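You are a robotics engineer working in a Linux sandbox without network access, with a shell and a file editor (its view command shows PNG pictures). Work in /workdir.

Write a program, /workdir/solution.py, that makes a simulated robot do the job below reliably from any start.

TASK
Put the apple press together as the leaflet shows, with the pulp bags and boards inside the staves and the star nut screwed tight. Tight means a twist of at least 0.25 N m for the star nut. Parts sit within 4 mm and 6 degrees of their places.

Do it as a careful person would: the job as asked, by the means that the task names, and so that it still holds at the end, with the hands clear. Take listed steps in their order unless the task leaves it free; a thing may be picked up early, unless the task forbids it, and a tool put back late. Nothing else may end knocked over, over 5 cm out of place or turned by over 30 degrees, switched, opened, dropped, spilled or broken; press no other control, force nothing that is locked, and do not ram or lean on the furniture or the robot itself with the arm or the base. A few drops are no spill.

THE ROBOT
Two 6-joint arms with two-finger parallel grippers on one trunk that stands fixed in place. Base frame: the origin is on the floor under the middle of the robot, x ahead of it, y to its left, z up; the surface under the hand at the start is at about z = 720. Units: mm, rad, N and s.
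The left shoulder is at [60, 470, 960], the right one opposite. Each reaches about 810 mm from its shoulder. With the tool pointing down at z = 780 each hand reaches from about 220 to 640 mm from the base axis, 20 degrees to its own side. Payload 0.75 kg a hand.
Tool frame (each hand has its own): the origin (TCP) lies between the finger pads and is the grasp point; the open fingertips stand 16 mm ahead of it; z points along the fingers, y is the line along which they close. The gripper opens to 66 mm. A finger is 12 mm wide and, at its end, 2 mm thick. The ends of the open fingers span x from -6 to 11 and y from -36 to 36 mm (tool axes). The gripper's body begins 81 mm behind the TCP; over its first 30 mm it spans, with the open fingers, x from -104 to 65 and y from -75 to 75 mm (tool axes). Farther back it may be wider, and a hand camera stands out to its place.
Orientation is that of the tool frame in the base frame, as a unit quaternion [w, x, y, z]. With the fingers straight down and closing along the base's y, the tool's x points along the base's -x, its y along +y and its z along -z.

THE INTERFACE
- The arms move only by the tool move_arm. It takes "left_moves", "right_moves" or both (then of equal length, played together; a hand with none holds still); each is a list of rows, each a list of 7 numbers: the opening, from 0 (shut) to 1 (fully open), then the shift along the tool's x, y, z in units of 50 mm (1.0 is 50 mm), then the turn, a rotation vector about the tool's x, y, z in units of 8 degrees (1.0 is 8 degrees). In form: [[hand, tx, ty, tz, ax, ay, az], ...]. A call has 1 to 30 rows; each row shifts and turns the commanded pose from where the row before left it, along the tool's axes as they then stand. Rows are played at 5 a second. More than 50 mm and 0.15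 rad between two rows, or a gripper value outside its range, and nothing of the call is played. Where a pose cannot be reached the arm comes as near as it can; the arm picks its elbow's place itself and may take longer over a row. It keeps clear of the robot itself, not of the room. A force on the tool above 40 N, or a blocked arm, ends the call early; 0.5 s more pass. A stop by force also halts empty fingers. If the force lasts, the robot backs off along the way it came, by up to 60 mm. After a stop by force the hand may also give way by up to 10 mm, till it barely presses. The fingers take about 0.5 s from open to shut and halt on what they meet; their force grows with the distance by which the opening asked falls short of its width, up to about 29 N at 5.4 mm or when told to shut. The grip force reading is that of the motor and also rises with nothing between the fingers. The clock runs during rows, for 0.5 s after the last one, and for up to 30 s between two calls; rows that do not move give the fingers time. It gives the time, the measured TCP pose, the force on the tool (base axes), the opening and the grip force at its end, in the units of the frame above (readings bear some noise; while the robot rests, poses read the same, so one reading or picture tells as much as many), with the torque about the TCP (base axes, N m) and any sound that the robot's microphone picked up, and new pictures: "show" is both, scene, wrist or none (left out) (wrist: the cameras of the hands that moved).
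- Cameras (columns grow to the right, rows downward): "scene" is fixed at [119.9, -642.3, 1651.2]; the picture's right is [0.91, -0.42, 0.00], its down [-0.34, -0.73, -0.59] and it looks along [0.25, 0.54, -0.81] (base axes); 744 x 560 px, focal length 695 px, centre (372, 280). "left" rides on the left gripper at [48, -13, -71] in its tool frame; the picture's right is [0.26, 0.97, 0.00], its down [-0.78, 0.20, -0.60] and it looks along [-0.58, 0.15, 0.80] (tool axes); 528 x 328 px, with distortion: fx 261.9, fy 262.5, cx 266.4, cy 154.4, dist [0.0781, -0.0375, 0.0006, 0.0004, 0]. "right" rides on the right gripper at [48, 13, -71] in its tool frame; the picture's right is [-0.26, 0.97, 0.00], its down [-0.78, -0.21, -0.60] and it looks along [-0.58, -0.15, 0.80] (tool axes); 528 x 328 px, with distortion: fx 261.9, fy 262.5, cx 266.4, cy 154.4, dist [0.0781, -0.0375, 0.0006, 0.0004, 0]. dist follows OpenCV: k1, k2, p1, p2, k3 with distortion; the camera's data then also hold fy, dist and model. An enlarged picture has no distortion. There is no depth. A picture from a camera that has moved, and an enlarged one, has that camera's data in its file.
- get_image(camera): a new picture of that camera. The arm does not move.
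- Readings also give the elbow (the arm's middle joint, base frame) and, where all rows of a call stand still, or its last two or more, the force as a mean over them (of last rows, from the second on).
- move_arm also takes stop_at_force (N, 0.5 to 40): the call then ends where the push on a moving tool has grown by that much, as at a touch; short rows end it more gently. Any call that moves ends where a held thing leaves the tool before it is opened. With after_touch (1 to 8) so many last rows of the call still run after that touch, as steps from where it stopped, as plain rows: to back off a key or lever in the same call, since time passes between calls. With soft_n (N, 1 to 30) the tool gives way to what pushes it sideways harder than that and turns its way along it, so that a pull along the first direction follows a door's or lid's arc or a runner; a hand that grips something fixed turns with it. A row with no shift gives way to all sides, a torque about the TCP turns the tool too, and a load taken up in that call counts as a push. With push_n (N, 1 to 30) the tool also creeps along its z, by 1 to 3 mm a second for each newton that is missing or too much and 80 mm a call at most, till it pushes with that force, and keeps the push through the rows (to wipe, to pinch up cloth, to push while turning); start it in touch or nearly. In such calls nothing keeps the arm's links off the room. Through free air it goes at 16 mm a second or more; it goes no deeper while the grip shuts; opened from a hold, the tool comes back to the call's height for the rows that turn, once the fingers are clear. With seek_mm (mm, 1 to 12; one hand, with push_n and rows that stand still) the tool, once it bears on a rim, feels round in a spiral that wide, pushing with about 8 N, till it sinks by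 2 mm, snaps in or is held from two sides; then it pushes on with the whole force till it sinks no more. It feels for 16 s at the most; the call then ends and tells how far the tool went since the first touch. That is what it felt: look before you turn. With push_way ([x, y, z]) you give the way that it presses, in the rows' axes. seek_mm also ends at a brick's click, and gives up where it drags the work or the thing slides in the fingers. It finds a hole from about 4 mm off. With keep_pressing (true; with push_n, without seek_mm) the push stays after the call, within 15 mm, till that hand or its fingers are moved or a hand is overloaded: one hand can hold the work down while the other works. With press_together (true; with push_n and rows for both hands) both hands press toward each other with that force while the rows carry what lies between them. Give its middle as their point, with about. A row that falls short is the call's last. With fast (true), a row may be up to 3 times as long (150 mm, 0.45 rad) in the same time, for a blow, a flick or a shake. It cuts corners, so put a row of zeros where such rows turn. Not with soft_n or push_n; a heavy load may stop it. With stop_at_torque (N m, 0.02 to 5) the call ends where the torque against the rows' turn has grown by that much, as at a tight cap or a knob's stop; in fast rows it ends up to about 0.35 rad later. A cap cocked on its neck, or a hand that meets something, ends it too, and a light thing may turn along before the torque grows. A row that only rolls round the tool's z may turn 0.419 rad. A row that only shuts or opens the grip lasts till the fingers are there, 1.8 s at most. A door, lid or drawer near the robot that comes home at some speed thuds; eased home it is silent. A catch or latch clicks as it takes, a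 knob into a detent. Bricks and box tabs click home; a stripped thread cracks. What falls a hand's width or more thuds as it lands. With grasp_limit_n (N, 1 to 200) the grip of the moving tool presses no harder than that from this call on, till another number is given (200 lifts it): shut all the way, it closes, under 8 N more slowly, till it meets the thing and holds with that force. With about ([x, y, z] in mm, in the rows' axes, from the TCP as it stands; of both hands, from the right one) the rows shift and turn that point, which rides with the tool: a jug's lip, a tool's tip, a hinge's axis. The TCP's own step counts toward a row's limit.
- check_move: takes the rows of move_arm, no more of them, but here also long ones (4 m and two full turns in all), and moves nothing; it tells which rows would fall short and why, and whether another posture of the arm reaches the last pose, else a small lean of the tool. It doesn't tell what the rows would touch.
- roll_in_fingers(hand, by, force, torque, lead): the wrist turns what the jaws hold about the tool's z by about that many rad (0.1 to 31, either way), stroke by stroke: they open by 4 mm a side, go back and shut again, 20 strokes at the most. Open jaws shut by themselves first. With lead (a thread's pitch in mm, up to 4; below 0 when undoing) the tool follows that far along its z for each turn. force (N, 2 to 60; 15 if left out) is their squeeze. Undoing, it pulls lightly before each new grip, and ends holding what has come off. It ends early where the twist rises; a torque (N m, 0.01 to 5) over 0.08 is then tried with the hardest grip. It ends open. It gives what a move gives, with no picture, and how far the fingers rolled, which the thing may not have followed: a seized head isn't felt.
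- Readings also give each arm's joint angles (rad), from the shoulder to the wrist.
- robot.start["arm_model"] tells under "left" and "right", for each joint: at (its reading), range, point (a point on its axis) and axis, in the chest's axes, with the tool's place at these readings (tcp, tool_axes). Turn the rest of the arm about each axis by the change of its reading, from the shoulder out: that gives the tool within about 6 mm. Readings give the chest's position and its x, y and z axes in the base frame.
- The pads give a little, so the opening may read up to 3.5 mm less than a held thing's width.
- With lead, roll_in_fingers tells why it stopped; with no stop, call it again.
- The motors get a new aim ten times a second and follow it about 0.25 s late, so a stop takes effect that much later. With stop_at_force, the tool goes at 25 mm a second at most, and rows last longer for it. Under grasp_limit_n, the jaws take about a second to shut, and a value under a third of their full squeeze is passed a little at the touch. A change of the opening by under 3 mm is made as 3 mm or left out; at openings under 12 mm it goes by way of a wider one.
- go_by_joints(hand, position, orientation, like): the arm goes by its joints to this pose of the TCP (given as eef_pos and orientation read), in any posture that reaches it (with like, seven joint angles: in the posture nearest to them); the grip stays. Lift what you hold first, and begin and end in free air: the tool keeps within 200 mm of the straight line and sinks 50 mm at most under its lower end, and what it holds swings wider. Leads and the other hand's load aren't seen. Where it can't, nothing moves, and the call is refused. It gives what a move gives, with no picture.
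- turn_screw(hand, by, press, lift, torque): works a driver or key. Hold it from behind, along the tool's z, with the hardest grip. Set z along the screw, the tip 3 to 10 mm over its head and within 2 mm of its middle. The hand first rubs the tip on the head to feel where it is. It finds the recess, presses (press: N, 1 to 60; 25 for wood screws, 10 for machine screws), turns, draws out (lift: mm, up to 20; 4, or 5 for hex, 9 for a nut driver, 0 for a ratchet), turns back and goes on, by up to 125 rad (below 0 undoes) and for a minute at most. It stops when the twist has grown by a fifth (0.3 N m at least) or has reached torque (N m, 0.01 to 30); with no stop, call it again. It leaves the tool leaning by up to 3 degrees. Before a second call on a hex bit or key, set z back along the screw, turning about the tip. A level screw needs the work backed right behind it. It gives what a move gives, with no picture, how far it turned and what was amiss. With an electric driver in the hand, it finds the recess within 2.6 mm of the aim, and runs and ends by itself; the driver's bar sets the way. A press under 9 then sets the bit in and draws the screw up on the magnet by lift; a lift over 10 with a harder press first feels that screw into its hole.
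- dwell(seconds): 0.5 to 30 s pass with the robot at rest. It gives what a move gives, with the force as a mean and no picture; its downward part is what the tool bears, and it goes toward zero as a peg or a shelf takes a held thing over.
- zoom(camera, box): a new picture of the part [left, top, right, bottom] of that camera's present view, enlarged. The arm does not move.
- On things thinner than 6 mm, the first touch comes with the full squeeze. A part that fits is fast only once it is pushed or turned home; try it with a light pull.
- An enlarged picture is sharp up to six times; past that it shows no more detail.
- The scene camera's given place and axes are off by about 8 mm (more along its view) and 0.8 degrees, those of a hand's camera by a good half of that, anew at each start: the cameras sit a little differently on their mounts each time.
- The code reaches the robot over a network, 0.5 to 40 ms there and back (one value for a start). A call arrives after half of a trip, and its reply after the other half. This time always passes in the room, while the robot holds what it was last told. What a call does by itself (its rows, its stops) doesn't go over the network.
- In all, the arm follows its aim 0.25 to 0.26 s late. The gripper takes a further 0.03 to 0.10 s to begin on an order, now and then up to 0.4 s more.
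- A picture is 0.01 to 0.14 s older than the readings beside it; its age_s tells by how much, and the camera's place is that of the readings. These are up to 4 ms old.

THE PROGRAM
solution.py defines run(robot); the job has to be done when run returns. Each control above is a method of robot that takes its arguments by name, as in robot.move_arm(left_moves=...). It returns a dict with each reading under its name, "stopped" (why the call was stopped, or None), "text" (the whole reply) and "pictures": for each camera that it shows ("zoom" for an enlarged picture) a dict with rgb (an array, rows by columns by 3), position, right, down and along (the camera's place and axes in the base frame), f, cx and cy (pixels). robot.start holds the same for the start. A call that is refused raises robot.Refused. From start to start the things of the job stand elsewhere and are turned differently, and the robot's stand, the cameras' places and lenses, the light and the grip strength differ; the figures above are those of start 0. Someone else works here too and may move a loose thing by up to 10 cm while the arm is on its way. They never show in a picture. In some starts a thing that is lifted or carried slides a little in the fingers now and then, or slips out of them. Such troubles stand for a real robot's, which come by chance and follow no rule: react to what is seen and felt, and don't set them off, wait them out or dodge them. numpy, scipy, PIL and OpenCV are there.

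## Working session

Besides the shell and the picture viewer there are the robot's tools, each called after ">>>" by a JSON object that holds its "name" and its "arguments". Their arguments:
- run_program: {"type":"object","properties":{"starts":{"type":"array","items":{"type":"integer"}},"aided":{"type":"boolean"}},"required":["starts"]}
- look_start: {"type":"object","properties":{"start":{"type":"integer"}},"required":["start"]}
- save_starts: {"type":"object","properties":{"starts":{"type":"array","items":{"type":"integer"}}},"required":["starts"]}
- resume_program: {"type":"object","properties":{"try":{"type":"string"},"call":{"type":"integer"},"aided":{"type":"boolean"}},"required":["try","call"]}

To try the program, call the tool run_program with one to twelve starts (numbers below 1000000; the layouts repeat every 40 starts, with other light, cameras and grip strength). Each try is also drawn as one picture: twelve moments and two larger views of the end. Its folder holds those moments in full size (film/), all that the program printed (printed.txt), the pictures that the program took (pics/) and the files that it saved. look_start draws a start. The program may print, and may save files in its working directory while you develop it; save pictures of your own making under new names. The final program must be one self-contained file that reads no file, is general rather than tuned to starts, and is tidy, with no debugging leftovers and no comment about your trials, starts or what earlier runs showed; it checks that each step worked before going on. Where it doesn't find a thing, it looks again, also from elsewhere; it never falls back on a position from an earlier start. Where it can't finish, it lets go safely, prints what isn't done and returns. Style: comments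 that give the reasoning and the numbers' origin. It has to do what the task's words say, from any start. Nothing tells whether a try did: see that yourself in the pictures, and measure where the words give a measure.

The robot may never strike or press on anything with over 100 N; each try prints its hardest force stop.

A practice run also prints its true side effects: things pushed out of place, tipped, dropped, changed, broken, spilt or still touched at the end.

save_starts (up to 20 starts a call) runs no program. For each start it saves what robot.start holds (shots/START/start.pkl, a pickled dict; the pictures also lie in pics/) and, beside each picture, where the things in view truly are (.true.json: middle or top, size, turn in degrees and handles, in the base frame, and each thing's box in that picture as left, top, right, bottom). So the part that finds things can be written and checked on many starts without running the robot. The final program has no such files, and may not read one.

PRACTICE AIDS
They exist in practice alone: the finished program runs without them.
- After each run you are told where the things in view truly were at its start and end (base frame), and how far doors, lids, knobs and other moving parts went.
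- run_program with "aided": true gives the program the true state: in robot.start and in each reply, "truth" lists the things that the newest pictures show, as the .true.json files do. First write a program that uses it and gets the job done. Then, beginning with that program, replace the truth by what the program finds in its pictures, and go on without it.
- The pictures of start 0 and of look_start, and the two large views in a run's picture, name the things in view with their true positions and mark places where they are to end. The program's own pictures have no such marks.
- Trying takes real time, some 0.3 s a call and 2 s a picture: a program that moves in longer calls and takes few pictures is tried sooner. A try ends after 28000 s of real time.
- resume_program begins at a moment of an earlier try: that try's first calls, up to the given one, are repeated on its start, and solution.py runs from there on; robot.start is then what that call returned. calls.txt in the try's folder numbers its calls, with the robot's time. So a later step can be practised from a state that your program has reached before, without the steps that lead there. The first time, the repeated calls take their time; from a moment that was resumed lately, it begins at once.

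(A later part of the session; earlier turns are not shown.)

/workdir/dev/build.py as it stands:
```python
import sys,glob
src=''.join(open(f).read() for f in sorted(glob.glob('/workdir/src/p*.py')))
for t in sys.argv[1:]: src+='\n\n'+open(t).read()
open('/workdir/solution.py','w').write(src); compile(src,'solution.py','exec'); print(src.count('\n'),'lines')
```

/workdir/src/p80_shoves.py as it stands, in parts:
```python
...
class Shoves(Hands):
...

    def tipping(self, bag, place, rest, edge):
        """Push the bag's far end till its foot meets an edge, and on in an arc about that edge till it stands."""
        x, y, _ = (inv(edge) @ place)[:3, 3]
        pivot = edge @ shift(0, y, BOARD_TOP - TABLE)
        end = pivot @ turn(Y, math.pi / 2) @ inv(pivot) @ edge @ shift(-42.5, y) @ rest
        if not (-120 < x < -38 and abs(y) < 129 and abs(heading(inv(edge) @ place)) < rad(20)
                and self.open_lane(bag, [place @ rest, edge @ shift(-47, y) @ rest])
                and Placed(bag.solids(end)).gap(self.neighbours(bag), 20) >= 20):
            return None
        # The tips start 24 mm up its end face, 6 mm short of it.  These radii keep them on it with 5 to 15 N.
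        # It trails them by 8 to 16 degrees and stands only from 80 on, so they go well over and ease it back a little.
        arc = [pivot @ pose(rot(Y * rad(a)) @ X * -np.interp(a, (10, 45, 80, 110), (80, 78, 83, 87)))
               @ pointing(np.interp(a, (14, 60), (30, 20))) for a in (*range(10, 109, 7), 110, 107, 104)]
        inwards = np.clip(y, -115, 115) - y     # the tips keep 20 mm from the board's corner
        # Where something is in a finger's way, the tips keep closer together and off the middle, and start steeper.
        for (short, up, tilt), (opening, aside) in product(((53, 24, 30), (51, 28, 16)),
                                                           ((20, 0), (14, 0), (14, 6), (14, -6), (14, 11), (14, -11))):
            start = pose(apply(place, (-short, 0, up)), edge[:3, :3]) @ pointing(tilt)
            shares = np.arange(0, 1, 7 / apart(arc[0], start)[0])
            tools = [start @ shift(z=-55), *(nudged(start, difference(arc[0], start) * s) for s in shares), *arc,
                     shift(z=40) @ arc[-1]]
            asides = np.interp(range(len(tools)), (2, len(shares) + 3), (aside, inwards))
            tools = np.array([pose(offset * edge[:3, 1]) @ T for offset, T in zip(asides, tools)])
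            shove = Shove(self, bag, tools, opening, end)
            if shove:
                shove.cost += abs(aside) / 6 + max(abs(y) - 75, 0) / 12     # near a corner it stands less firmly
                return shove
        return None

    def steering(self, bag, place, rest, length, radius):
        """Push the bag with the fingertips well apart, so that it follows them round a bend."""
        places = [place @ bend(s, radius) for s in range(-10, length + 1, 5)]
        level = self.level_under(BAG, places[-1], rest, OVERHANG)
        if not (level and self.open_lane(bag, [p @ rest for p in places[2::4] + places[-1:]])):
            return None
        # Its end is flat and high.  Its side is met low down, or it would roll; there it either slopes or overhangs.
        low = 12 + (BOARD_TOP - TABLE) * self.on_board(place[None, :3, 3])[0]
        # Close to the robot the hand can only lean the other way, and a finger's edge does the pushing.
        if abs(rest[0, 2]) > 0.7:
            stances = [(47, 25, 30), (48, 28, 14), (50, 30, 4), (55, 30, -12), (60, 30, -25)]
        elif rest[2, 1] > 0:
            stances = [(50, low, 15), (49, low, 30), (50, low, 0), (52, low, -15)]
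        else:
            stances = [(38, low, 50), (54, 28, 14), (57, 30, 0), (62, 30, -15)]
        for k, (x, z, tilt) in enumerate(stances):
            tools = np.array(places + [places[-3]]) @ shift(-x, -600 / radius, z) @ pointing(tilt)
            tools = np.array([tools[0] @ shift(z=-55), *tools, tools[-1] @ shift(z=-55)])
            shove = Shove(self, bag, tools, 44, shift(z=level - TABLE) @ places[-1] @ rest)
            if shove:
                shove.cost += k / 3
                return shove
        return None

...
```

```bash
cd /workdir && python - <<'E'
new=open('src/p80_shoves.py').read(); old=open('/tmp/src_075/p80_shoves.py').read()
def part(s): a=s.index('    def tipping'); b=s.index('    def steering'); return s[a:b]
open('src/p80_shoves.py','w').write(new.replace(part(new),part(old)))
E
python dev/build.py && awk 'length>120{print FILENAME": "FNR": "length}' src/*.py; python -m pyflakes solution.py 2>&1 | head; cat src/p74_plans.py; dev/mk.sh '075_start47/ck_109.pkl' 2
```

```text
3316 lines
python3.13: No module named pyflakes


# ------------------------------------------------------------------- plans

class Seat:
    """A part's place in the press, given in the pan's axes.

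    The part begins to enter it `mouth` mm higher up and has to be `within` so many mm of its line by then.
    Each of `ways` is (cost, points in the seat's axes from just over the mouth out into free air), and each
    of `strokes` is (cost, angle by which the part is turned there before it is let go).
    """

    def __init__(self, kind, local, mouth, within, room, ways, strokes=((0, 0),)):
        self.kind, self.local, self.mouth, self.within, self.room = kind, local, mouth, within, room
        self.ways, self.strokes = ways, strokes


def on_spindle(kind, z):
    mouth = SPINDLE_TOP - z
    return Seat(kind, shift(z=z), mouth, 0.9, 5, [(0, [(0, 0, mouth + 4.5), (0, 0, mouth + 32)]),
                                                  (0.4, [(0, 0, mouth + 4.5), (0, 0, mouth + 16)])])


def beside_spindle(z):
    """Ways for a half-round part: in from outside or, where the arm is too short for that, along its flat face."""
    return [(toll, [(0, 0, z), (0, 1, z + 18), (x, y, z + 21)]) for x, y, toll in ((0, 25, 0), (25, 7, 1), (-25, 7, 1))]


# A stave that came straight down could catch on the board, 4 mm beside it.  So it comes in low: from outside
# or, where the arm is too short for that, from the side on which there is no stave yet.
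STAVE_WAYS = [(toll + extra, [(0, 0, 23), (2, 0, high - 2), (x, y, high)])
              for high, extra in ((55, 0), (36, 0.3)) for x, y, toll in ((22, 0, 0), (9, 22, 0.2), (9, -22, 0.2))]
BAG_SEATS = [Seat(BAG, turn(Z, a) @ shift(z=FLOOR), 18.5, 1.3, 3, beside_spindle(24)) for a in (0, math.pi)]
BOARD_SEATS = [Seat(BOARD, turn(Z, a) @ shift(z=115), 0, 1.3, 3, beside_spindle(6)) for a in (0, math.pi)]
STAVE_SEATS = [Seat(STAVE, turn(Z, rad(30 * k)) @ shift(POCKET_RADIUS, 0, FLOOR), 18.5, 0.9, 3, STAVE_WAYS)
               for k in range(12)]
HOOP_SEAT = Seat(HOOP, shift(z=132), 18, 0.9, 4, [(0, [(0, 0, 22), (0, 0, 68)])])
BLOCK_SEAT, WASHER_SEAT = on_spindle(BLOCK, 131), on_spindle(WASHER, 159.5)
# The nut is first set on the spindle's top.  It is turned by whole sixths, so that the grip is the same each time.
STROKES = [(0, rad(120)), (0.8, rad(60))]
NUT_SEAT = Seat(NUT, shift(z=SPINDLE_TOP - 1), 0, 0.9, 8.5, [(0, [(0, 0, 5.5), (0, 0, 30)])], STROKES)
# The leaflet's steps 2 to 9.  Within a step the order is free.
STEPS = [BAG_SEATS, BOARD_SEATS, STAVE_SEATS[:6], STAVE_SEATS[6:], [HOOP_SEAT], [BLOCK_SEAT], [WASHER_SEAT], [NUT_SEAT]]
LIFT = [(0, 0, 20), (0, 0, 45)]     # the way up from where a thing is taken
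DETOUR = 2.0        # what it costs to put a thing down on the way and take it anew


def toppled(thing):
    return thing.kind is BAG and 45 < lean(thing.T) < 135 and not thing.holder


class Planner(Survey):
    """Choosing the order of the parts, and for each the arm, the grasp and any stop on the way."""

    def __init__(self, robot):
        super().__init__(robot)
        self.later = {}         # the seats for the present kind of part that are still to come, and their berths

    def loose(self, kind):
        return [t for t in self.all_of(kind) if t.seat is None]

    def stand_in(self, kind, T):
        part = copy.copy(self.probe)
        part.kind, part.local = kind, T
        return part

    def open_seats(self, seats):
        return [seat for seat in seats if all(thing.seat is not seat for thing in self.things)]

    def source(self, thing):
        """The fingers open well clear of a thing, unless it is in the pan or something else is too close for that."""
        if thing.holder:
            return Held(thing, GRASPS[thing.kind].only(inv(thing.local), thing.holder.width + 1))
        for room in (8.5, 5, 3)[2 * int(np.linalg.norm((thing.middle - self.pan.T[:3, 3])[:2]) < 80):]:
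            berth = Berth(self, thing, thing.T, LIFT, room)
            if self.taking(berth) < 2 * DETOUR:
                break
        return berth

    def taking(self, source):
        return Transfer(self.arms, [(source, Held(source.thing, source.grasps))]).cost

    def ration(self, sources):
        """Put a toll on those of some like parts that later seats will need.

        Many a seat is within reach of one arm only, and so is many a part.
        """
        costs = np.array([[min(Transfer(self.arms, [(source, b) for b in berths], 3 * DETOUR).cost, 3 * DETOUR)
                           for berths in self.later.values()] for source in sources])
        without = [np.delete(costs, k, 0) for k in range(len(sources))]
        tolls = [rest[linear_sum_assignment(rest)].sum() for rest in without]
        for source, toll in zip(sources, tolls):
            source.toll = toll - min(tolls)

    def berths(self, seat, thing):
        T = self.pan.T @ seat.local
        berths = [Berth(self, thing, T, np.array(way) @ T[:3, :3].T, seat.room, toll + extra, seat, stroke)
                  for toll, way in seat.ways for extra, stroke in seat.strokes]
        return [b for b in berths if Placed(thing.solids(b.way[-1] @ T)).gap(b.obstacles, 8) >= 8]

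    def order(self, kind):
        """The open seats for a kind, with their berths, in an order in which no part is in the way of a later one.

        It is found backwards: with all of them filled, the part that is easiest to take out goes in last.
        """
        steps = [self.open_seats(step) for step in STEPS if step[0].kind is kind]
        things, order = list(self.things), {}
        parts = {seat: self.stand_in(kind, self.pan.T @ seat.local) for step in steps for seat in step}

        def cost(seat):
            return Transfer(self.arms, [(Held(parts[seat], GRASPS[kind]), berth) for berth in berths[seat]]).cost

        for step in steps[::-1]:
            for _ in step:
                self.things = things + list(parts.values())
                berths = {seat: self.berths(seat, parts[seat]) for seat in step if seat in parts}
                last = min(berths, key=cost)
                order = {last: berths[last], **order}
                del parts[last]
        self.things = things
        return order

    def neighbours(self, thing):
        """All that stands out from the table and the work boards, but for this thing."""
        return Placed([s for t in self.things if t is not thing and not t.holder
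                       for s in t.solids()[t.kind in (MAT, TRAY):]] + [(STAND, np.eye(4))])

    def stations(self, thing, rests, count):
        """Up to so many berths, drawn at random round the pan, at which a thing can be left in one of these poses."""
        others = self.neighbours(thing)
        for _ in range(30 * count):
            rest = rests[self.random.integers(len(rests))]
            x, y = self.random.normal((self.pan.T[0, 3] - 60, self.pan.T[1, 3] / 2), (100, 190))
            place = shift(x, y) @ turn(Z, self.random.uniform(-math.pi, math.pi))
            level = self.level_under(thing.kind, place, rest)
            gap = Placed(thing.solids(shift(z=level) @ place @ rest)).gap(others, 45) if level else 0
            # A toppled bag needs room round it to be stood up.
            roomy = all(math.dist(bag.middle[:2], (x, y)) > 200 for bag in filter(toppled, self.things))
            if gap > 12 and count and roomy:
                count -= 1
                yield Berth(self, thing, shift(z=level) @ place @ rest, [(0, 0, 6), (0, 0, 36)], 6, (45 - gap) / 60)

    def meetings(self, thing):
        """Berths in mid-air, drawn at random, at which one hand could hold a stave or the hoop out to the other.

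        A lying stave can only be taken nearly square to its length, which does not suit every pocket.
        A narrow table has no room for the hoop where both arms reach it.
        """
        others, mesh = self.neighbours(thing), thing.kind.mesh
        angles = ((90, 90, 0), (25, 20, 40)) if thing.kind is STAVE else (0, (90, 0, 0))
        for _ in range(900):
            x, y, z = self.random.uniform((260, -150, 50), (520, 150, 260))
            slant, slope, roll = np.radians(self.random.normal(*angles))
            T = shift(x, y, TABLE + z) @ turn(Z, slant) @ turn(Y, slope) @ turn(Z, roll) @ shift(*-mesh.middle)
            if Placed(thing.solids(T)).gap(others, 30) >= 30:
                # Were it to fall, it had better fall only a little way, and onto the bare table.
                below = Placed(thing.solids(shift(z=25 - z) @ T)).gap(others, 30)
                edge = max(self.off_table(apply(T, mesh.corners)).max() + 30, 0)
                yield Berth(self, thing, T, [], 8.5, z / 200 + (30 - max(below, 0) + edge) / 25)

    def park(self, source, rests):
        """A transfer to any station, in the first of these poses for which there is one."""
        for rest in rests:
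            transfer = Transfer(self.arms, [(source, station) for station in self.stations(source.thing, [rest], 80)])
            if transfer:
                return transfer.chosen()
        raise Stuck(f"no way was found to move a {source.thing.kind.name}")

    def plan(self, seat, things, detour=DETOUR, whim=0.0):
        """The first transfer on the cheapest way of one of these things to a seat, directly or by a station.

        Random tolls of up to `whim` keep a choice that has failed from being made over and over.
        """
        part = things[0] if len(things) == 1 else self.stand_in(seat.kind, np.eye(4))     # all others stay obstacles
        sources, targets = [self.source(thing) for thing in things], self.berths(seat, part)
        if len(sources) > 1:
            self.ration(sources)
        elif part.holder and part.kind in (STAVE, HOOP):
            sources.append(Offer(self, part, part.T, part.holder, part.holder.q))
        for source in sources:
            source.toll += self.random.uniform(0, whim, len(source.grasps.costs))
        for target in targets:
            target.toll += self.random.uniform(0, whim)
        best = Transfer(self.arms, [(s, t) for s in sources for t in targets])
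        if best.cost < detour + 0.5:
            return best.chosen()
        total, rests, easiest = best.cost, [rest for rest, _ in seat.kind.rests], min(sources, key=self.taking)
        least = self.taking(easiest) + detour
        # A stave is laid on its face or its edge, whichever suits the next grasp; all else stays upright.
        stations = self.stations(part, rests if seat.kind is STAVE else rests[:1], 900)
        meetings = self.meetings(part) if seat.kind in (STAVE, HOOP) else []
        for stops in (meetings, stations) if seat.kind is STAVE else (stations, meetings):
            for n, stop in enumerate(stops):
                if total <= least or (n >= 200 and total < np.inf):
                    break
                first = Transfer(self.arms, [(s, stop) for s in sources], total - detour)
                if first:
                    if not stop.way:
                        stop = Offer(self, part, stop.T, first.arm, first.arm.joints_for(first.goal @ first.grasp))
                    second = Transfer(self.arms, [(stop, t) for t in targets], total - detour - first.cost)
                    if second:
                        best, total = first, first.cost + second.cost + detour
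        # If one stop will not do, the thing is moved anyhow, and upright if it can be: from there it may.
        return best.chosen() if best else self.park(easiest, rests + [seat.kind.resting(easiest.T)] * bool(part.holder))
3495 lines
```

>>> {"name": "resume_program", "arguments": {"try": "075_start47", "call": 109}}

```text
start 47: the program ran to its end; ended at 689 s after 347 calls; force stops 0; side effects: none; picture: runs/086_start47/film.png
truly, at the start (base frame, mm): apple press pan middle [475.0, 73.0, 810.0], turned -85.0 degrees; oak stave middle [372.0, 440.0, 789.0], turned -90.0 degrees; oak stave middle [372.0, 396.0, 789.0], turned -90.0 degrees; oak stave middle [372.0, 352.0, 789.0], turned -90.0 degrees; oak stave middle [372.0, 308.0, 789.0], turned -90.0 degrees; oak stave middle [372.0, 264.0, 789.0], turned -90.0 degrees; oak stave middle [372.0, 220.0, 789.0], turned -90.0 degrees; oak stave middle [434.0, 440.0, 789.0], turned -90.0 degrees; oak stave middle [434.0, 396.0, 789.0], turned -90.0 degrees; oak stave middle [434.0, 352.0, 789.0], turned -90.0 degrees; oak stave middle [434.0, 308.0, 789.0], turned -90.0 degrees; oak stave middle [434.0, 264.0, 789.0], turned -90.0 degrees; oak stave middle [434.0, 220.0, 789.0], turned -90.0 degrees; basket hoop middle [555.0, 407.0, 751.0], turned 18.0 degrees; pulp bag middle [351.0, -83.0, 771.0], turned 0.0 degrees; half-round pressing board middle [574.0, -141.0, 737.0], turned -87.0 degrees
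truly, at the end (base frame, mm): apple press pan middle [475.0, 73.0, 810.0], turned -85.0 degrees; oak stave middle [372.0, 440.0, 789.0], turned -90.0 degrees; oak stave middle [372.0, 396.0, 789.0], turned -90.0 degrees; oak stave middle [372.0, 352.0, 789.0], turned -90.0 degrees; oak stave middle [372.0, 308.0, 789.0], turned -90.0 degrees; oak stave middle [372.0, 264.0, 789.0], turned -90.0 degrees; oak stave middle [372.0, 220.0, 789.0], turned -90.0 degrees; oak stave middle [434.0, 440.0, 789.0], turned -90.0 degrees; oak stave middle [434.0, 396.0, 789.0], turned -90.0 degrees; oak stave middle [434.0, 352.0, 789.0], turned -90.0 degrees; oak stave middle [434.0, 308.0, 789.0], turned -90.0 degrees; oak stave middle [434.0, 264.0, 789.0], turned -90.0 degrees; oak stave middle [434.0, 220.0, 789.0], turned -90.0 degrees; basket hoop middle [555.0, 407.0, 751.0], turned 18.0 degrees; pulp bag middle [514.0, 77.0, 792.0], turned -85.0 degrees; half-round pressing board middle [515.0, 76.0, 843.0], turned -85.0 degrees
Step done: bag
Making sure again: stopped in row 6 (right hand): the held thing left the tool; the commanded pose is now the measured one
A board has slipped out of the fingers.
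Step done: board
calls 456 real 654 cpu 82 seated 4
```

```bash
cd /workdir && rm -rf /tmp/src_087 && cp -r src /tmp/src_087 && ls runs | cut -c1-3 | sort | uniq -c | awk '$1>3' ; python dev/build.py dev/harness.py dev/h_job.py dev/t_job.py; cat dev/t_job.py; df -h . | tail -1; du -sh runs
```

```text
     10 013
      5 014
     10 038
     10 039
      4 041
     10 043
     10 066
     10 069
     10 070
     10 073
     10 075
3484 lines
def finish(c,work):
    for step in (work,c.withdraw):
        try: step()
        except Exception: log(traceback.format_exc()); print('FAILED',traceback.format_exc().splitlines()[-1])
    print('calls',ROB.n,'real',round(time.time()-T0),'cpu',round(time.process_time()),'undone:',c.undone())
def run(robot):
    c=Job(begin(robot)); finish(c,c.work)
/dev/vda        252G   15G   67G  19% /
13G	runs
```

>>> {"name": "run_program", "arguments": {"starts": [50,51,52,53,54,55,56,57,58,59]}}

```text
start 50: the program ran to its end; ended at 1310 s after 1064 calls; force stops 0; side effects: none; picture: runs/087_start50/film.png
truly, at the start (base frame, mm): apple press pan middle [423.0, -38.0, 810.0], turned -97.0 degrees; oak stave middle [272.0, 340.0, 789.0], turned -90.0 degrees; oak stave middle [272.0, 296.0, 789.0], turned -90.0 degrees; oak stave middle [272.0, 252.0, 789.0], turned -90.0 degrees; oak stave middle [272.0, 208.0, 789.0], turned -90.0 degrees; oak stave middle [272.0, 164.0, 789.0], turned -90.0 degrees; oak stave middle [272.0, 120.0, 789.0], turned -90.0 degrees; oak stave middle [334.0, 340.0, 789.0], turned -90.0 degrees; oak stave middle [334.0, 296.0, 789.0], turned -90.0 degrees; oak stave middle [334.0, 252.0, 789.0], turned -90.0 degrees; oak stave middle [334.0, 208.0, 789.0], turned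 -90.0 degrees; oak stave middle [334.0, 164.0, 789.0], turned -90.0 degrees; oak stave middle [334.0, 120.0, 789.0], turned -90.0 degrees; basket hoop middle [486.0, 225.0, 751.0], turned 110.0 degrees; pulp bag middle [261.0, -277.0, 771.0], turned 117.0 degrees; half-round pressing board middle [459.0, -226.0, 737.0], turned -100.0 degrees
truly, at the end (base frame, mm): apple press pan middle [423.0, -39.0, 810.0], turned -97.0 degrees; oak stave middle [409.0, 16.0, 810.0], turned -157.0 degrees; oak stave middle [470.0, 9.0, 810.0], turned 142.0 degrees; oak stave middle [489.0, -16.0, 810.0], turned 113.0 degrees; oak stave middle [426.0, -100.0, 810.0], turned 173.0 degrees; oak stave middle [397.0, -89.0, 810.0], turned 143.0 degrees; oak stave middle [377.0, -64.0, 810.0], turned 114.0 degrees; oak stave middle [373.0, -33.0, 810.0], turned 83.0 degrees; oak stave middle [441.0, 20.0, 810.0], turned 173.0 degrees; oak stave middle [385.0, -4.0, 810.0], turned 54.0 degrees; oak stave middle [494.0, -47.0, 810.0], turned -97.0 degrees; oak stave middle [457.0, -96.0, 810.0], turned -156.0 degrees; basket hoop middle [434.0, -41.0, 874.0], turned 83.0 degrees; pulp bag middle [403.0, -38.0, 792.0], turned 84.0 degrees; half-round pressing board middle [463.0, -42.0, 843.0], turned -97.0 degrees; pulp bag middle [460.0, -44.0, 792.0], turned -97.0 degrees
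Step done: bag
Step done: board
Step done: stave
Step done: hoop
Step done: block
Step done: washer
Step done: nut
calls 1064 real 2391 cpu 120 undone:

start 51: the program ran to its end; ended at 1192 s after 984 calls; force stops 0; side effects: none; picture: runs/087_start51/film.png
truly, at the start (base frame, mm): apple press pan middle [381.0, -191.0, 810.0], turned -91.0 degrees; oak stave middle [281.0, 196.0, 789.0], turned -90.0 degrees; oak stave middle [281.0, 152.0, 789.0], turned -90.0 degrees; oak stave middle [281.0, 108.0, 789.0], turned -90.0 degrees; oak stave middle [282.0, 64.0, 789.0], turned -90.0 degrees; oak stave middle [282.0, 20.0, 789.0], turned -90.0 degrees; oak stave middle [282.0, -24.0, 789.0], turned -90.0 degrees; oak stave middle [343.0, 196.0, 789.0], turned -90.0 degrees; oak stave middle [343.0, 152.0, 789.0], turned -90.0 degrees; oak stave middle [343.0, 108.0, 789.0], turned -90.0 degrees; oak stave middle [344.0, 64.0, 789.0], turned -90.0 degrees; oak stave middle [344.0, 20.0, 789.0], turned -90.0 degrees; oak stave middle [344.0, -24.0, 789.0], turned -90.0 degrees; basket hoop middle [468.0, 49.0, 751.0], turned 106.0 degrees; pulp bag middle [284.0, -397.0, 771.0], turned -91.0 degrees; half-round pressing board middle [475.0, -427.0, 737.0], turned -94.0 degrees
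truly, at the end (base frame, mm): apple press pan middle [381.0, -191.0, 810.0], turned -91.0 degrees; oak stave middle [391.0, -252.0, 810.0], turned 179.0 degrees; oak stave middle [445.0, -162.0, 810.0], turned -61.0 degrees; oak stave middle [393.0, -131.0, 810.0], turned 178.0 degrees; oak stave middle [360.0, -243.0, 810.0], turned -31.0 degrees; oak stave middle [363.0, -138.0, 810.0], turned -151.0 degrees; oak stave middle [421.0, -245.0, 810.0], turned -152.0 degrees; oak stave middle [424.0, -140.0, 810.0], turned -31.0 degrees; oak stave middle [338.0, -220.0, 810.0], turned -61.0 degrees; oak stave middle [331.0, -190.0, 810.0], turned -91.0 degrees; oak stave middle [444.0, -223.0, 810.0], turned 58.0 degrees; oak stave middle [453.0, -193.0, 810.0], turned -90.0 degrees; oak stave middle [340.0, -160.0, 810.0], turned 59.0 degrees; basket hoop middle [393.0, -191.0, 874.0], turned -91.0 degrees; pulp bag middle [420.0, -191.0, 792.0], turned -91.0 degrees; half-round pressing board middle [363.0, -191.0, 843.0], turned 89.0 degrees
Step done: bag
Step done: board
Step done: stave
Step done: hoop
Step done: block
Step done: washer
Step done: nut
calls 984 real 2203 cpu 91 undone:

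start 52: the program ran to its end; ended at 1339 s after 1054 calls; force stops 0; side effects: none; picture: runs/087_start52/film.png
truly, at the start (base frame, mm): apple press pan middle [479.0, -162.0, 810.0], turned -88.0 degrees; oak stave middle [361.0, 245.0, 789.0], turned -88.0 degrees; oak stave middle [363.0, 201.0, 789.0], turned -88.0 degrees; oak stave middle [365.0, 157.0, 789.0], turned -88.0 degrees; oak stave middle [367.0, 113.0, 789.0], turned -88.0 degrees; oak stave middle [369.0, 69.0, 789.0], turned -88.0 degrees; oak stave middle [371.0, 25.0, 789.0], turned -88.0 degrees; oak stave middle [423.0, 248.0, 789.0], turned -88.0 degrees; oak stave middle [425.0, 204.0, 789.0], turned -88.0 degrees; oak stave middle [427.0, 160.0, 789.0], turned -88.0 degrees; oak stave middle [429.0, 116.0, 789.0], turned -88.0 degrees; oak stave middle [431.0, 72.0, 789.0], turned -88.0 degrees; oak stave middle [433.0, 28.0, 789.0], turned -88.0 degrees; basket hoop middle [552.0, 85.0, 751.0], turned 84.0 degrees; pulp bag middle [363.0, -345.0, 771.0], turned -145.0 degrees; half-round pressing board middle [578.0, -350.0, 737.0], turned -91.0 degrees
truly, at the end (base frame, mm): apple press pan middle [479.0, -162.0, 810.0], turned -88.0 degrees; oak stave middle [435.0, -133.0, 810.0], turned -119.0 degrees; oak stave middle [542.0, -129.0, 810.0], turned -59.0 degrees; oak stave middle [438.0, -194.0, 810.0], turned -57.0 degrees; oak stave middle [491.0, -222.0, 810.0], turned -179.0 degrees; oak stave middle [428.0, -163.0, 810.0], turned 90.0 degrees; oak stave middle [521.0, -214.0, 810.0], turned -148.0 degrees; oak stave middle [488.0, -101.0, 810.0], turned -178.0 degrees; oak stave middle [457.0, -110.0, 810.0], turned -149.0 degrees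; oak stave middle [519.0, -108.0, 810.0], turned -29.0 degrees; oak stave middle [550.0, -160.0, 810.0], turned -89.0 degrees; oak stave middle [543.0, -190.0, 810.0], turned -119.0 degrees; oak stave middle [460.0, -215.0, 810.0], turned -28.0 degrees; basket hoop middle [489.0, -162.0, 874.0], turned -89.0 degrees; pulp bag middle [460.0, -162.0, 792.0], turned 92.0 degrees; half-round pressing board middle [461.0, -163.0, 843.0], turned 91.0 degrees
Step done: bag
Step done: board
Step done: stave
Step done: hoop
Step done: block
Step done: washer
Step done: nut
calls 1054 real 2397 cpu 130 undone:

start 53: the program ran to its end; ended at 1262 s after 1014 calls; force stops 0; side effects: none; picture: runs/087_start53/film.png
truly, at the start (base frame, mm): apple press pan middle [347.0, -142.0, 810.0], turned -97.0 degrees; oak stave middle [272.0, 240.0, 789.0], turned -90.0 degrees; oak stave middle [272.0, 196.0, 789.0], turned -90.0 degrees; oak stave middle [272.0, 152.0, 789.0], turned -90.0 degrees; oak stave middle [272.0, 108.0, 789.0], turned -90.0 degrees; oak stave middle [272.0, 64.0, 789.0], turned -90.0 degrees; oak stave middle [272.0, 20.0, 789.0], turned -90.0 degrees; oak stave middle [334.0, 240.0, 789.0], turned -90.0 degrees; oak stave middle [334.0, 196.0, 789.0], turned -90.0 degrees; oak stave middle [334.0, 152.0, 789.0], turned -90.0 degrees; oak stave middle [334.0, 108.0, 789.0], turned -90.0 degrees; oak stave middle [334.0, 64.0, 789.0], turned -90.0 degrees; oak stave middle [334.0, 20.0, 789.0], turned -90.0 degrees; basket hoop middle [477.0, 176.0, 751.0], turned 79.0 degrees; pulp bag middle [264.0, -398.0, 771.0], turned -96.0 degrees; half-round pressing board middle [461.0, -321.0, 737.0], turned 123.0 degrees
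truly, at the end (base frame, mm): apple press pan middle [347.0, -141.0, 810.0], turned -97.0 degrees; oak stave middle [310.0, -106.0, 810.0], turned 53.0 degrees; oak stave middle [395.0, -94.0, 810.0], turned 143.0 degrees; oak stave middle [414.0, -119.0, 810.0], turned 114.0 degrees; oak stave middle [366.0, -82.0, 810.0], turned -6.0 degrees; oak stave middle [382.0, -199.0, 810.0], turned -157.0 degrees; oak stave middle [406.0, -179.0, 810.0], turned -127.0 degrees; oak stave middle [298.0, -136.0, 810.0], turned 83.0 degrees; oak stave middle [302.0, -167.0, 810.0], turned 113.0 degrees; oak stave middle [350.0, -203.0, 810.0], turned 171.0 degrees; oak stave middle [321.0, -191.0, 810.0], turned 143.0 degrees; oak stave middle [418.0, -150.0, 810.0], turned 83.0 degrees; oak stave middle [335.0, -86.0, 810.0], turned 23.0 degrees; basket hoop middle [359.0, -143.0, 874.0], turned 83.0 degrees; pulp bag middle [328.0, -140.0, 792.0], turned 83.0 degrees; half-round pressing board middle [387.0, -146.0, 843.0], turned -97.0 degrees
Step done: bag
Step done: board
Step done: stave
Step done: hoop
Step done: block
Step done: washer
Step done: nut
calls 1014 real 2274 cpu 95 undone:

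start 54: the program ran to its end; ended at 1355 s after 1069 calls; force stops 0; side effects: none; picture: runs/087_start54/film.png
truly, at the start (base frame, mm): apple press pan middle [462.0, 2.0, 810.0], turned 81.0 degrees; oak stave middle [331.0, 399.0, 789.0], turned -93.0 degrees; oak stave middle [329.0, 355.0, 789.0], turned -93.0 degrees; oak stave middle [327.0, 311.0, 789.0], turned -93.0 degrees; oak stave middle [325.0, 267.0, 789.0], turned -93.0 degrees; oak stave middle [323.0, 223.0, 789.0], turned -93.0 degrees; oak stave middle [320.0, 179.0, 789.0], turned -93.0 degrees; oak stave middle [393.0, 396.0, 789.0], turned -93.0 degrees; oak stave middle [391.0, 352.0, 789.0], turned -93.0 degrees; oak stave middle [389.0, 308.0, 789.0], turned -93.0 degrees; oak stave middle [387.0, 264.0, 789.0], turned -93.0 degrees; oak stave middle [384.0, 220.0, 789.0], turned -93.0 degrees; oak stave middle [382.0, 176.0, 789.0], turned -93.0 degrees; basket hoop middle [502.0, 216.0, 751.0], turned -78.0 degrees; pulp bag middle [317.0, -210.0, 771.0], turned -33.0 degrees; half-round pressing board middle [527.0, -198.0, 737.0], turned -35.0 degrees
truly, at the end (base frame, mm): apple press pan middle [462.0, 2.0, 810.0], turned 81.0 degrees; oak stave middle [405.0, 43.0, 810.0], turned 51.0 degrees; oak stave middle [430.0, 61.0, 810.0], turned 21.0 degrees; oak stave middle [413.0, -43.0, 810.0], turned 142.0 degrees; oak stave middle [391.0, 14.0, 810.0], turned 81.0 degrees; oak stave middle [395.0, -18.0, 810.0], turned 111.0 degrees; oak stave middle [473.0, -53.0, 810.0], turned -160.0 degrees; oak stave middle [441.0, -56.0, 810.0], turned 171.0 degrees; oak stave middle [489.0, 52.0, 810.0], turned 141.0 degrees; oak stave middle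 [511.0, -5.0, 810.0], turned 81.0 degrees; oak stave middle [498.0, -34.0, 810.0], turned -129.0 degrees; oak stave middle [508.0, 26.0, 810.0], turned 111.0 degrees; oak stave middle [461.0, 64.0, 810.0], turned 170.0 degrees; basket hoop middle [453.0, 3.0, 874.0], turned -99.0 degrees; pulp bag middle [423.0, 6.0, 792.0], turned 81.0 degrees; half-round pressing board middle [422.0, 8.0, 843.0], turned 81.0 degrees
Step done: bag
Step done: board
Step done: stave
Step done: hoop
Step done: block
Step done: washer
Step done: nut
calls 1069 real 2466 cpu 112 undone:

start 55: the program ran to its end; ended at 1283 s after 1057 calls; force stops 0; side effects: none; picture: runs/087_start55/film.png
truly, at the start (base frame, mm): apple press pan middle [376.0, -32.0, 810.0], turned -95.0 degrees; oak stave middle [255.0, 337.0, 789.0], turned -87.0 degrees; oak stave middle [257.0, 293.0, 789.0], turned -87.0 degrees; oak stave middle [259.0, 249.0, 789.0], turned -87.0 degrees; oak stave middle [261.0, 205.0, 789.0], turned -87.0 degrees; oak stave middle [264.0, 161.0, 789.0], turned -87.0 degrees; oak stave middle [266.0, 117.0, 789.0], turned -87.0 degrees; oak stave middle [317.0, 340.0, 789.0], turned -87.0 degrees; oak stave middle [319.0, 296.0, 789.0], turned -87.0 degrees; oak stave middle [321.0, 252.0, 789.0], turned -87.0 degrees; oak stave middle [323.0, 208.0, 789.0], turned -87.0 degrees; oak stave middle [325.0, 164.0, 789.0], turned -87.0 degrees; oak stave middle [327.0, 120.0, 789.0], turned -87.0 degrees; basket hoop middle [437.0, 292.0, 751.0], turned -160.0 degrees; pulp bag middle [264.0, -113.0, 742.0], turned -4.0 degrees; half-round pressing board middle [454.0, -219.0, 737.0], turned -171.0 degrees
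truly, at the end (base frame, mm): apple press pan middle [376.0, -32.0, 810.0], turned -95.0 degrees; oak stave middle [331.0, -59.0, 810.0], turned 115.0 degrees; oak stave middle [442.0, -7.0, 810.0], turned 115.0 degrees; oak stave middle [352.0, -83.0, 810.0], turned 147.0 degrees; oak stave middle [421.0, 18.0, 810.0], turned 146.0 degrees; oak stave middle [437.0, -68.0, 810.0], turned -123.0 degrees; oak stave middle [448.0, -38.0, 810.0], turned -96.0 degrees; oak stave middle [391.0, 28.0, 810.0], turned 176.0 degrees; oak stave middle [360.0, 22.0, 810.0], turned 25.0 degrees; oak stave middle [337.0, 2.0, 810.0], turned 55.0 degrees; oak stave middle [326.0, -28.0, 810.0], turned 87.0 degrees; oak stave middle [381.0, -94.0, 810.0], turned 174.0 degrees; oak stave middle [413.0, -88.0, 810.0], turned -152.0 degrees; basket hoop middle [387.0, -33.0, 874.0], turned 86.0 degrees; pulp bag middle [358.0, -32.0, 792.0], turned -94.0 degrees; half-round pressing board middle [417.0, -35.0, 843.0], turned -95.0 degrees
Step done: bag
Step done: board
Step done: stave
Step done: hoop
Step done: block
Step done: washer
Step done: nut
calls 1057 real 2391 cpu 117 undone:

start 56: the program ran to its end; ended at 1315 s after 1058 calls; force stops 0; side effects: none; picture: runs/087_start56/film.png
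truly, at the start (base frame, mm): apple press pan middle [422.0, -31.0, 810.0], turned -100.0 degrees; oak stave middle [277.0, 342.0, 789.0], turned -90.0 degrees; oak stave middle [277.0, 298.0, 789.0], turned -90.0 degrees; oak stave middle [276.0, 254.0, 789.0], turned -90.0 degrees; oak stave middle [276.0, 210.0, 789.0], turned -90.0 degrees; oak stave middle [276.0, 166.0, 789.0], turned -90.0 degrees; oak stave middle [276.0, 122.0, 789.0], turned -90.0 degrees; oak stave middle [339.0, 342.0, 789.0], turned -90.0 degrees; oak stave middle [339.0, 298.0, 789.0], turned -90.0 degrees; oak stave middle [338.0, 254.0, 789.0], turned -90.0 degrees; oak stave middle [338.0, 210.0, 789.0], turned -90.0 degrees; oak stave middle [338.0, 166.0, 789.0], turned -90.0 degrees; oak stave middle [338.0, 122.0, 789.0], turned -90.0 degrees; basket hoop middle [487.0, 186.0, 751.0], turned 109.0 degrees; pulp bag middle [255.0, -231.0, 771.0], turned -98.0 degrees; half-round pressing board middle [466.0, -305.0, 737.0], turned 179.0 degrees
truly, at the end (base frame, mm): apple press pan middle [423.0, -31.0, 810.0], turned -100.0 degrees; oak stave middle [387.0, 6.0, 810.0], turned 50.0 degrees; oak stave middle [412.0, 24.0, 810.0], turned -160.0 degrees; oak stave middle [473.0, 14.0, 810.0], turned 140.0 degrees; oak stave middle [491.0, -12.0, 810.0], turned 110.0 degrees; oak stave middle [454.0, -90.0, 810.0], turned -162.0 degrees; oak stave middle [480.0, -72.0, 810.0], turned -129.0 degrees; oak stave middle [394.0, -80.0, 810.0], turned 141.0 degrees; oak stave middle [376.0, -54.0, 810.0], turned 109.0 degrees; oak stave middle [373.0, -22.0, 810.0], turned 80.0 degrees; oak stave middle [443.0, 27.0, 810.0], turned 172.0 degrees; oak stave middle [423.0,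 -93.0, 810.0], turned 170.0 degrees; oak stave middle [493.0, -44.0, 810.0], turned -102.0 degrees; basket hoop middle [434.0, -32.0, 874.0], turned 81.0 degrees; pulp bag middle [405.0, -29.0, 792.0], turned 81.0 degrees; half-round pressing board middle [405.0, -28.0, 843.0], turned 81.0 degrees
Making sure again: stopped in row 5 (right hand): the held thing left the tool; the commanded pose is now the measured one
A bag has slipped out of the fingers.
Step done: bag
Step done: board
Step done: stave
Step done: hoop
Step done: block
Step done: washer
Step done: nut
calls 1058 real 2381 cpu 119 undone:

start 57: the program ran to its end; ended at 1260 s after 1085 calls; force stops 0; side effects: none; picture: runs/087_start57/film.png
truly, at the start (base frame, mm): apple press pan middle [376.0, 80.0, 810.0], turned -94.0 degrees; oak stave middle [288.0, 452.0, 789.0], turned -92.0 degrees; oak stave middle [287.0, 409.0, 789.0], turned -92.0 degrees; oak stave middle [285.0, 365.0, 789.0], turned -92.0 degrees; oak stave middle [284.0, 321.0, 789.0], turned -92.0 degrees; oak stave middle [282.0, 277.0, 789.0], turned -92.0 degrees; oak stave middle [280.0, 233.0, 789.0], turned -92.0 degrees; oak stave middle [350.0, 450.0, 789.0], turned -92.0 degrees; oak stave middle [349.0, 406.0, 789.0], turned -92.0 degrees; oak stave middle [347.0, 362.0, 789.0], turned -92.0 degrees; oak stave middle [345.0, 318.0, 789.0], turned -92.0 degrees; oak stave middle [344.0, 274.0, 789.0], turned -92.0 degrees; oak stave middle [342.0, 230.0, 789.0], turned -92.0 degrees; basket hoop middle [496.0, 393.0, 751.0], turned 109.0 degrees; pulp bag middle [256.0, -89.0, 771.0], turned 6.0 degrees; half-round pressing board middle [460.0, -103.0, 737.0], turned 73.0 degrees
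truly, at the end (base frame, mm): apple press pan middle [376.0, 80.0, 810.0], turned -93.0 degrees; oak stave middle [383.0, 19.0, 810.0], turned 178.0 degrees; oak stave middle [390.0, 141.0, 810.0], turned 177.0 degrees; oak stave middle [441.0, 107.0, 810.0], turned -63.0 degrees; oak stave middle [420.0, 130.0, 810.0], turned -32.0 degrees; oak stave middle [447.0, 76.0, 810.0], turned 87.0 degrees; oak stave middle [414.0, 25.0, 810.0], turned -154.0 degrees; oak stave middle [359.0, 134.0, 810.0], turned -154.0 degrees; oak stave middle [336.0, 114.0, 810.0], turned -123.0 degrees; oak stave middle [326.0, 83.0, 810.0], turned 88.0 degrees; oak stave middle [332.0, 53.0, 810.0], turned -64.0 degrees; oak stave middle [353.0, 29.0, 810.0], turned -33.0 degrees; oak stave middle [437.0, 46.0, 810.0], turned 57.0 degrees; basket hoop middle [388.0, 80.0, 874.0], turned -93.0 degrees; pulp bag middle [415.0, 80.0, 792.0], turned -93.0 degrees; half-round pressing board middle [357.0, 80.0, 843.0], turned 86.0 degrees
Step done: bag
Step done: board
Step done: stave
Step done: hoop
Step done: block
Step done: washer
Step done: nut
calls 1085 real 2346 cpu 99 undone:

start 58: the program ran to its end; ended at 1640 s after 1269 calls; force stops 0; side effects: none; picture: runs/087_start58/film.png
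truly, at the start (base frame, mm): apple press pan middle [535.0, -36.0, 810.0], turned -85.0 degrees; oak stave middle [436.0, 348.0, 789.0], turned -87.0 degrees; oak stave middle [439.0, 304.0, 789.0], turned -87.0 degrees; oak stave middle [441.0, 260.0, 789.0], turned -87.0 degrees; oak stave middle [444.0, 216.0, 789.0], turned -87.0 degrees; oak stave middle [446.0, 172.0, 789.0], turned -87.0 degrees; oak stave middle [449.0, 128.0, 789.0], turned -87.0 degrees; oak stave middle [498.0, 351.0, 789.0], turned -87.0 degrees; oak stave middle [501.0, 307.0, 789.0], turned -87.0 degrees; oak stave middle [503.0, 263.0, 789.0], turned -87.0 degrees; oak stave middle [506.0, 219.0, 789.0], turned -87.0 degrees; oak stave middle [508.0, 175.0, 789.0], turned -87.0 degrees; oak stave middle [511.0, 132.0, 789.0], turned -87.0 degrees; basket hoop middle [617.0, 304.0, 751.0], turned -65.0 degrees; pulp bag middle [423.0, -216.0, 771.0], turned 50.0 degrees; half-round pressing board middle [617.0, -239.0, 737.0], turned -87.0 degrees
truly, at the end (base frame, mm): apple press pan middle [535.0, -36.0, 810.0], turned -85.0 degrees; oak stave middle [596.0, -1.0, 810.0], turned 125.0 degrees; oak stave middle [495.0, -70.0, 810.0], turned 123.0 degrees; oak stave middle [606.0, -31.0, 810.0], turned -85.0 degrees; oak stave middle [600.0, -62.0, 810.0], turned 64.0 degrees; oak stave middle [519.0, -91.0, 810.0], turned 155.0 degrees; oak stave middle [550.0, -96.0, 810.0], turned -176.0 degrees; oak stave middle [485.0, -40.0, 810.0], turned 94.0 degrees; oak stave middle [572.0, 20.0, 810.0], turned 154.0 degrees; oak stave middle [580.0, -86.0, 810.0], turned 35.0 degrees; oak stave middle [511.0, 15.0, 810.0], turned -145.0 degrees; oak stave middle [491.0, -9.0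, 810.0], turned -115.0 degrees; oak stave middle [540.0, 26.0, 810.0], turned 5.0 degrees; basket hoop middle [546.0, -36.0, 874.0], turned -85.0 degrees; pulp bag middle [517.0, -38.0, 792.0], turned 95.0 degrees; half-round pressing board middle [574.0, -33.0, 843.0], turned -85.0 degrees
Making sure again: stopped in row 5 (right hand): the held thing left the tool; the commanded pose is now the measured one
A bag has slipped out of the fingers.
Step done: bag
Step done: board
Step done: stave
Step done: hoop
Step done: block
Step done: washer
Step done: nut
calls 1269 real 2781 cpu 168 undone:

start 59: the program ran to its end; ended at 1425 s after 1095 calls; force stops 0; side effects: none; picture: runs/087_start59/film.png
truly, at the start (base frame, mm): apple press pan middle [463.0, -92.0, 810.0], turned -89.0 degrees; oak stave middle [346.0, 287.0, 789.0], turned -89.0 degrees; oak stave middle [346.0, 243.0, 789.0], turned -89.0 degrees; oak stave middle [347.0, 199.0, 789.0], turned -89.0 degrees; oak stave middle [347.0, 155.0, 789.0], turned -89.0 degrees; oak stave middle [348.0, 111.0, 789.0], turned -89.0 degrees; oak stave middle [348.0, 67.0, 789.0], turned -89.0 degrees; oak stave middle [408.0, 287.0, 789.0], turned -89.0 degrees; oak stave middle [408.0, 243.0, 789.0], turned -89.0 degrees; oak stave middle [409.0, 199.0, 789.0], turned -89.0 degrees; oak stave middle [409.0, 155.0, 789.0], turned -89.0 degrees; oak stave middle [409.0, 111.0, 789.0], turned -89.0 degrees; oak stave middle [410.0, 67.0, 789.0], turned -89.0 degrees; basket hoop middle [505.0, 181.0, 751.0], turned 1.0 degrees; pulp bag middle [309.0, -335.0, 771.0], turned 0.0 degrees; half-round pressing board middle [521.0, -293.0, 737.0], turned -90.0 degrees
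truly, at the end (base frame, mm): apple press pan middle [462.0, -92.0, 810.0], turned -89.0 degrees; oak stave middle [524.0, -60.0, 810.0], turned 121.0 degrees; oak stave middle [471.0, -31.0, 810.0], turned -179.0 degrees; oak stave middle [442.0, -145.0, 810.0], turned 151.0 degrees; oak stave middle [473.0, -152.0, 810.0], turned -180.0 degrees; oak stave middle [441.0, -40.0, 810.0], turned -149.0 degrees; oak stave middle [503.0, -144.0, 810.0], turned -149.0 degrees; oak stave middle [412.0, -93.0, 810.0], turned 90.0 degrees; oak stave middle [421.0, -123.0, 810.0], turned 121.0 degrees; oak stave middle [502.0, -38.0, 810.0], turned 150.0 degrees; oak stave middle [533.0, -91.0, 810.0], turned -89.0 degrees; oak stave middle [525.0, -121.0, 810.0], turned -119.0 degrees; oak stave middle [420.0, -62.0, 810.0], turned -119.0 degrees; basket hoop middle [474.0, -93.0, 874.0], turned 91.0 degrees; pulp bag middle [500.0, -92.0, 792.0], turned -89.0 degrees; half-round pressing board middle [501.0, -91.0, 843.0], turned -89.0 degrees
Step done: bag
Step done: board
Step done: stave
Step done: hoop
Step done: block
Making sure again: stopped in row 4 (right hand): the held thing left the tool; the commanded pose is now the measured one
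A washer has slipped out of the fingers.
Step done: washer
Step done: nut
calls 1095 real 2521 cpu 142 undone:
```

```bash
cd /workdir && ls dev && ls runs/087_start50 runs/087_start50/film && diff -r src /tmp/src_087 && echo same_src; for s in 50 51 52 53 54 55 56 57 58 59; do echo "== $s"; grep -i -E "creep|tight|twist" runs/087_start$s/log.txt | tail -4; done; head -30 runs/087_start50/printed.txt
```

```text
build.py
cal9.pkl
cal9.py
d.py
dropsim.py
dv.py
e_lib.py
feas.py
feas2.py
feas3.py
h_job.py
harness.py
kin1.py
lay
lg.sh
lib0.py
m.py
mat1.py
mk.sh
mock.py
mont.py
pan1.py
pan2.py
pl.py
plansim.py
plansim2.py
rp.py
rt.py
servo.py
sh1.py
sh2.py
sh3.py
shape.py
sub.py
t_corner.py
t_drop.py
t_e1.py
t_e2.py
t_e3.py
t_e4.py
t_job.py
t_n1.py
t_n2.py
t_n3.py
t_n4.py
t_res.py
t_roll.py
t_self.py
t_snap.py
t_survey.py
t_sv.py
t_sv2.py
t_tip.py
v0.py
why.py
x_bag.py
x_bag_press.py
x_board.py
x_coax.py
x_lib.py
runs/087_start50:
calls.txt
ck_102.pkl
ck_137.pkl
ck_169.pkl
ck_197.pkl
ck_231.pkl
ck_270.pkl
ck_302.pkl
ck_347.pkl
ck_377.pkl
ck_464.pkl
ck_496.pkl
ck_527.pkl
ck_563.pkl
ck_599.pkl
ck_632.pkl
ck_665.pkl
ck_694.pkl
ck_730.pkl
ck_763.pkl
ck_789.pkl
ck_822.pkl
dbg
film
film.png
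log.txt
pics
printed.txt
solution.py

runs/087_start50/film:
00_0s.png
01_40s.png
02_82s.png
03_155s.png
04_221s.png
05_313s.png
06_439s.png
07_608s.png
08_839s.png
09_985s.png
10_1155s.png
11_1310s.png
same_src
== 50
== 51
== 52
== 53
== 54
== 55
== 56
== 57
== 58
== 59
Step done: bag
Step done: board
Step done: stave
Step done: hoop
Step done: block
Step done: washer
Step done: nut
calls 1064 real 2391 cpu 120 undone: 
```

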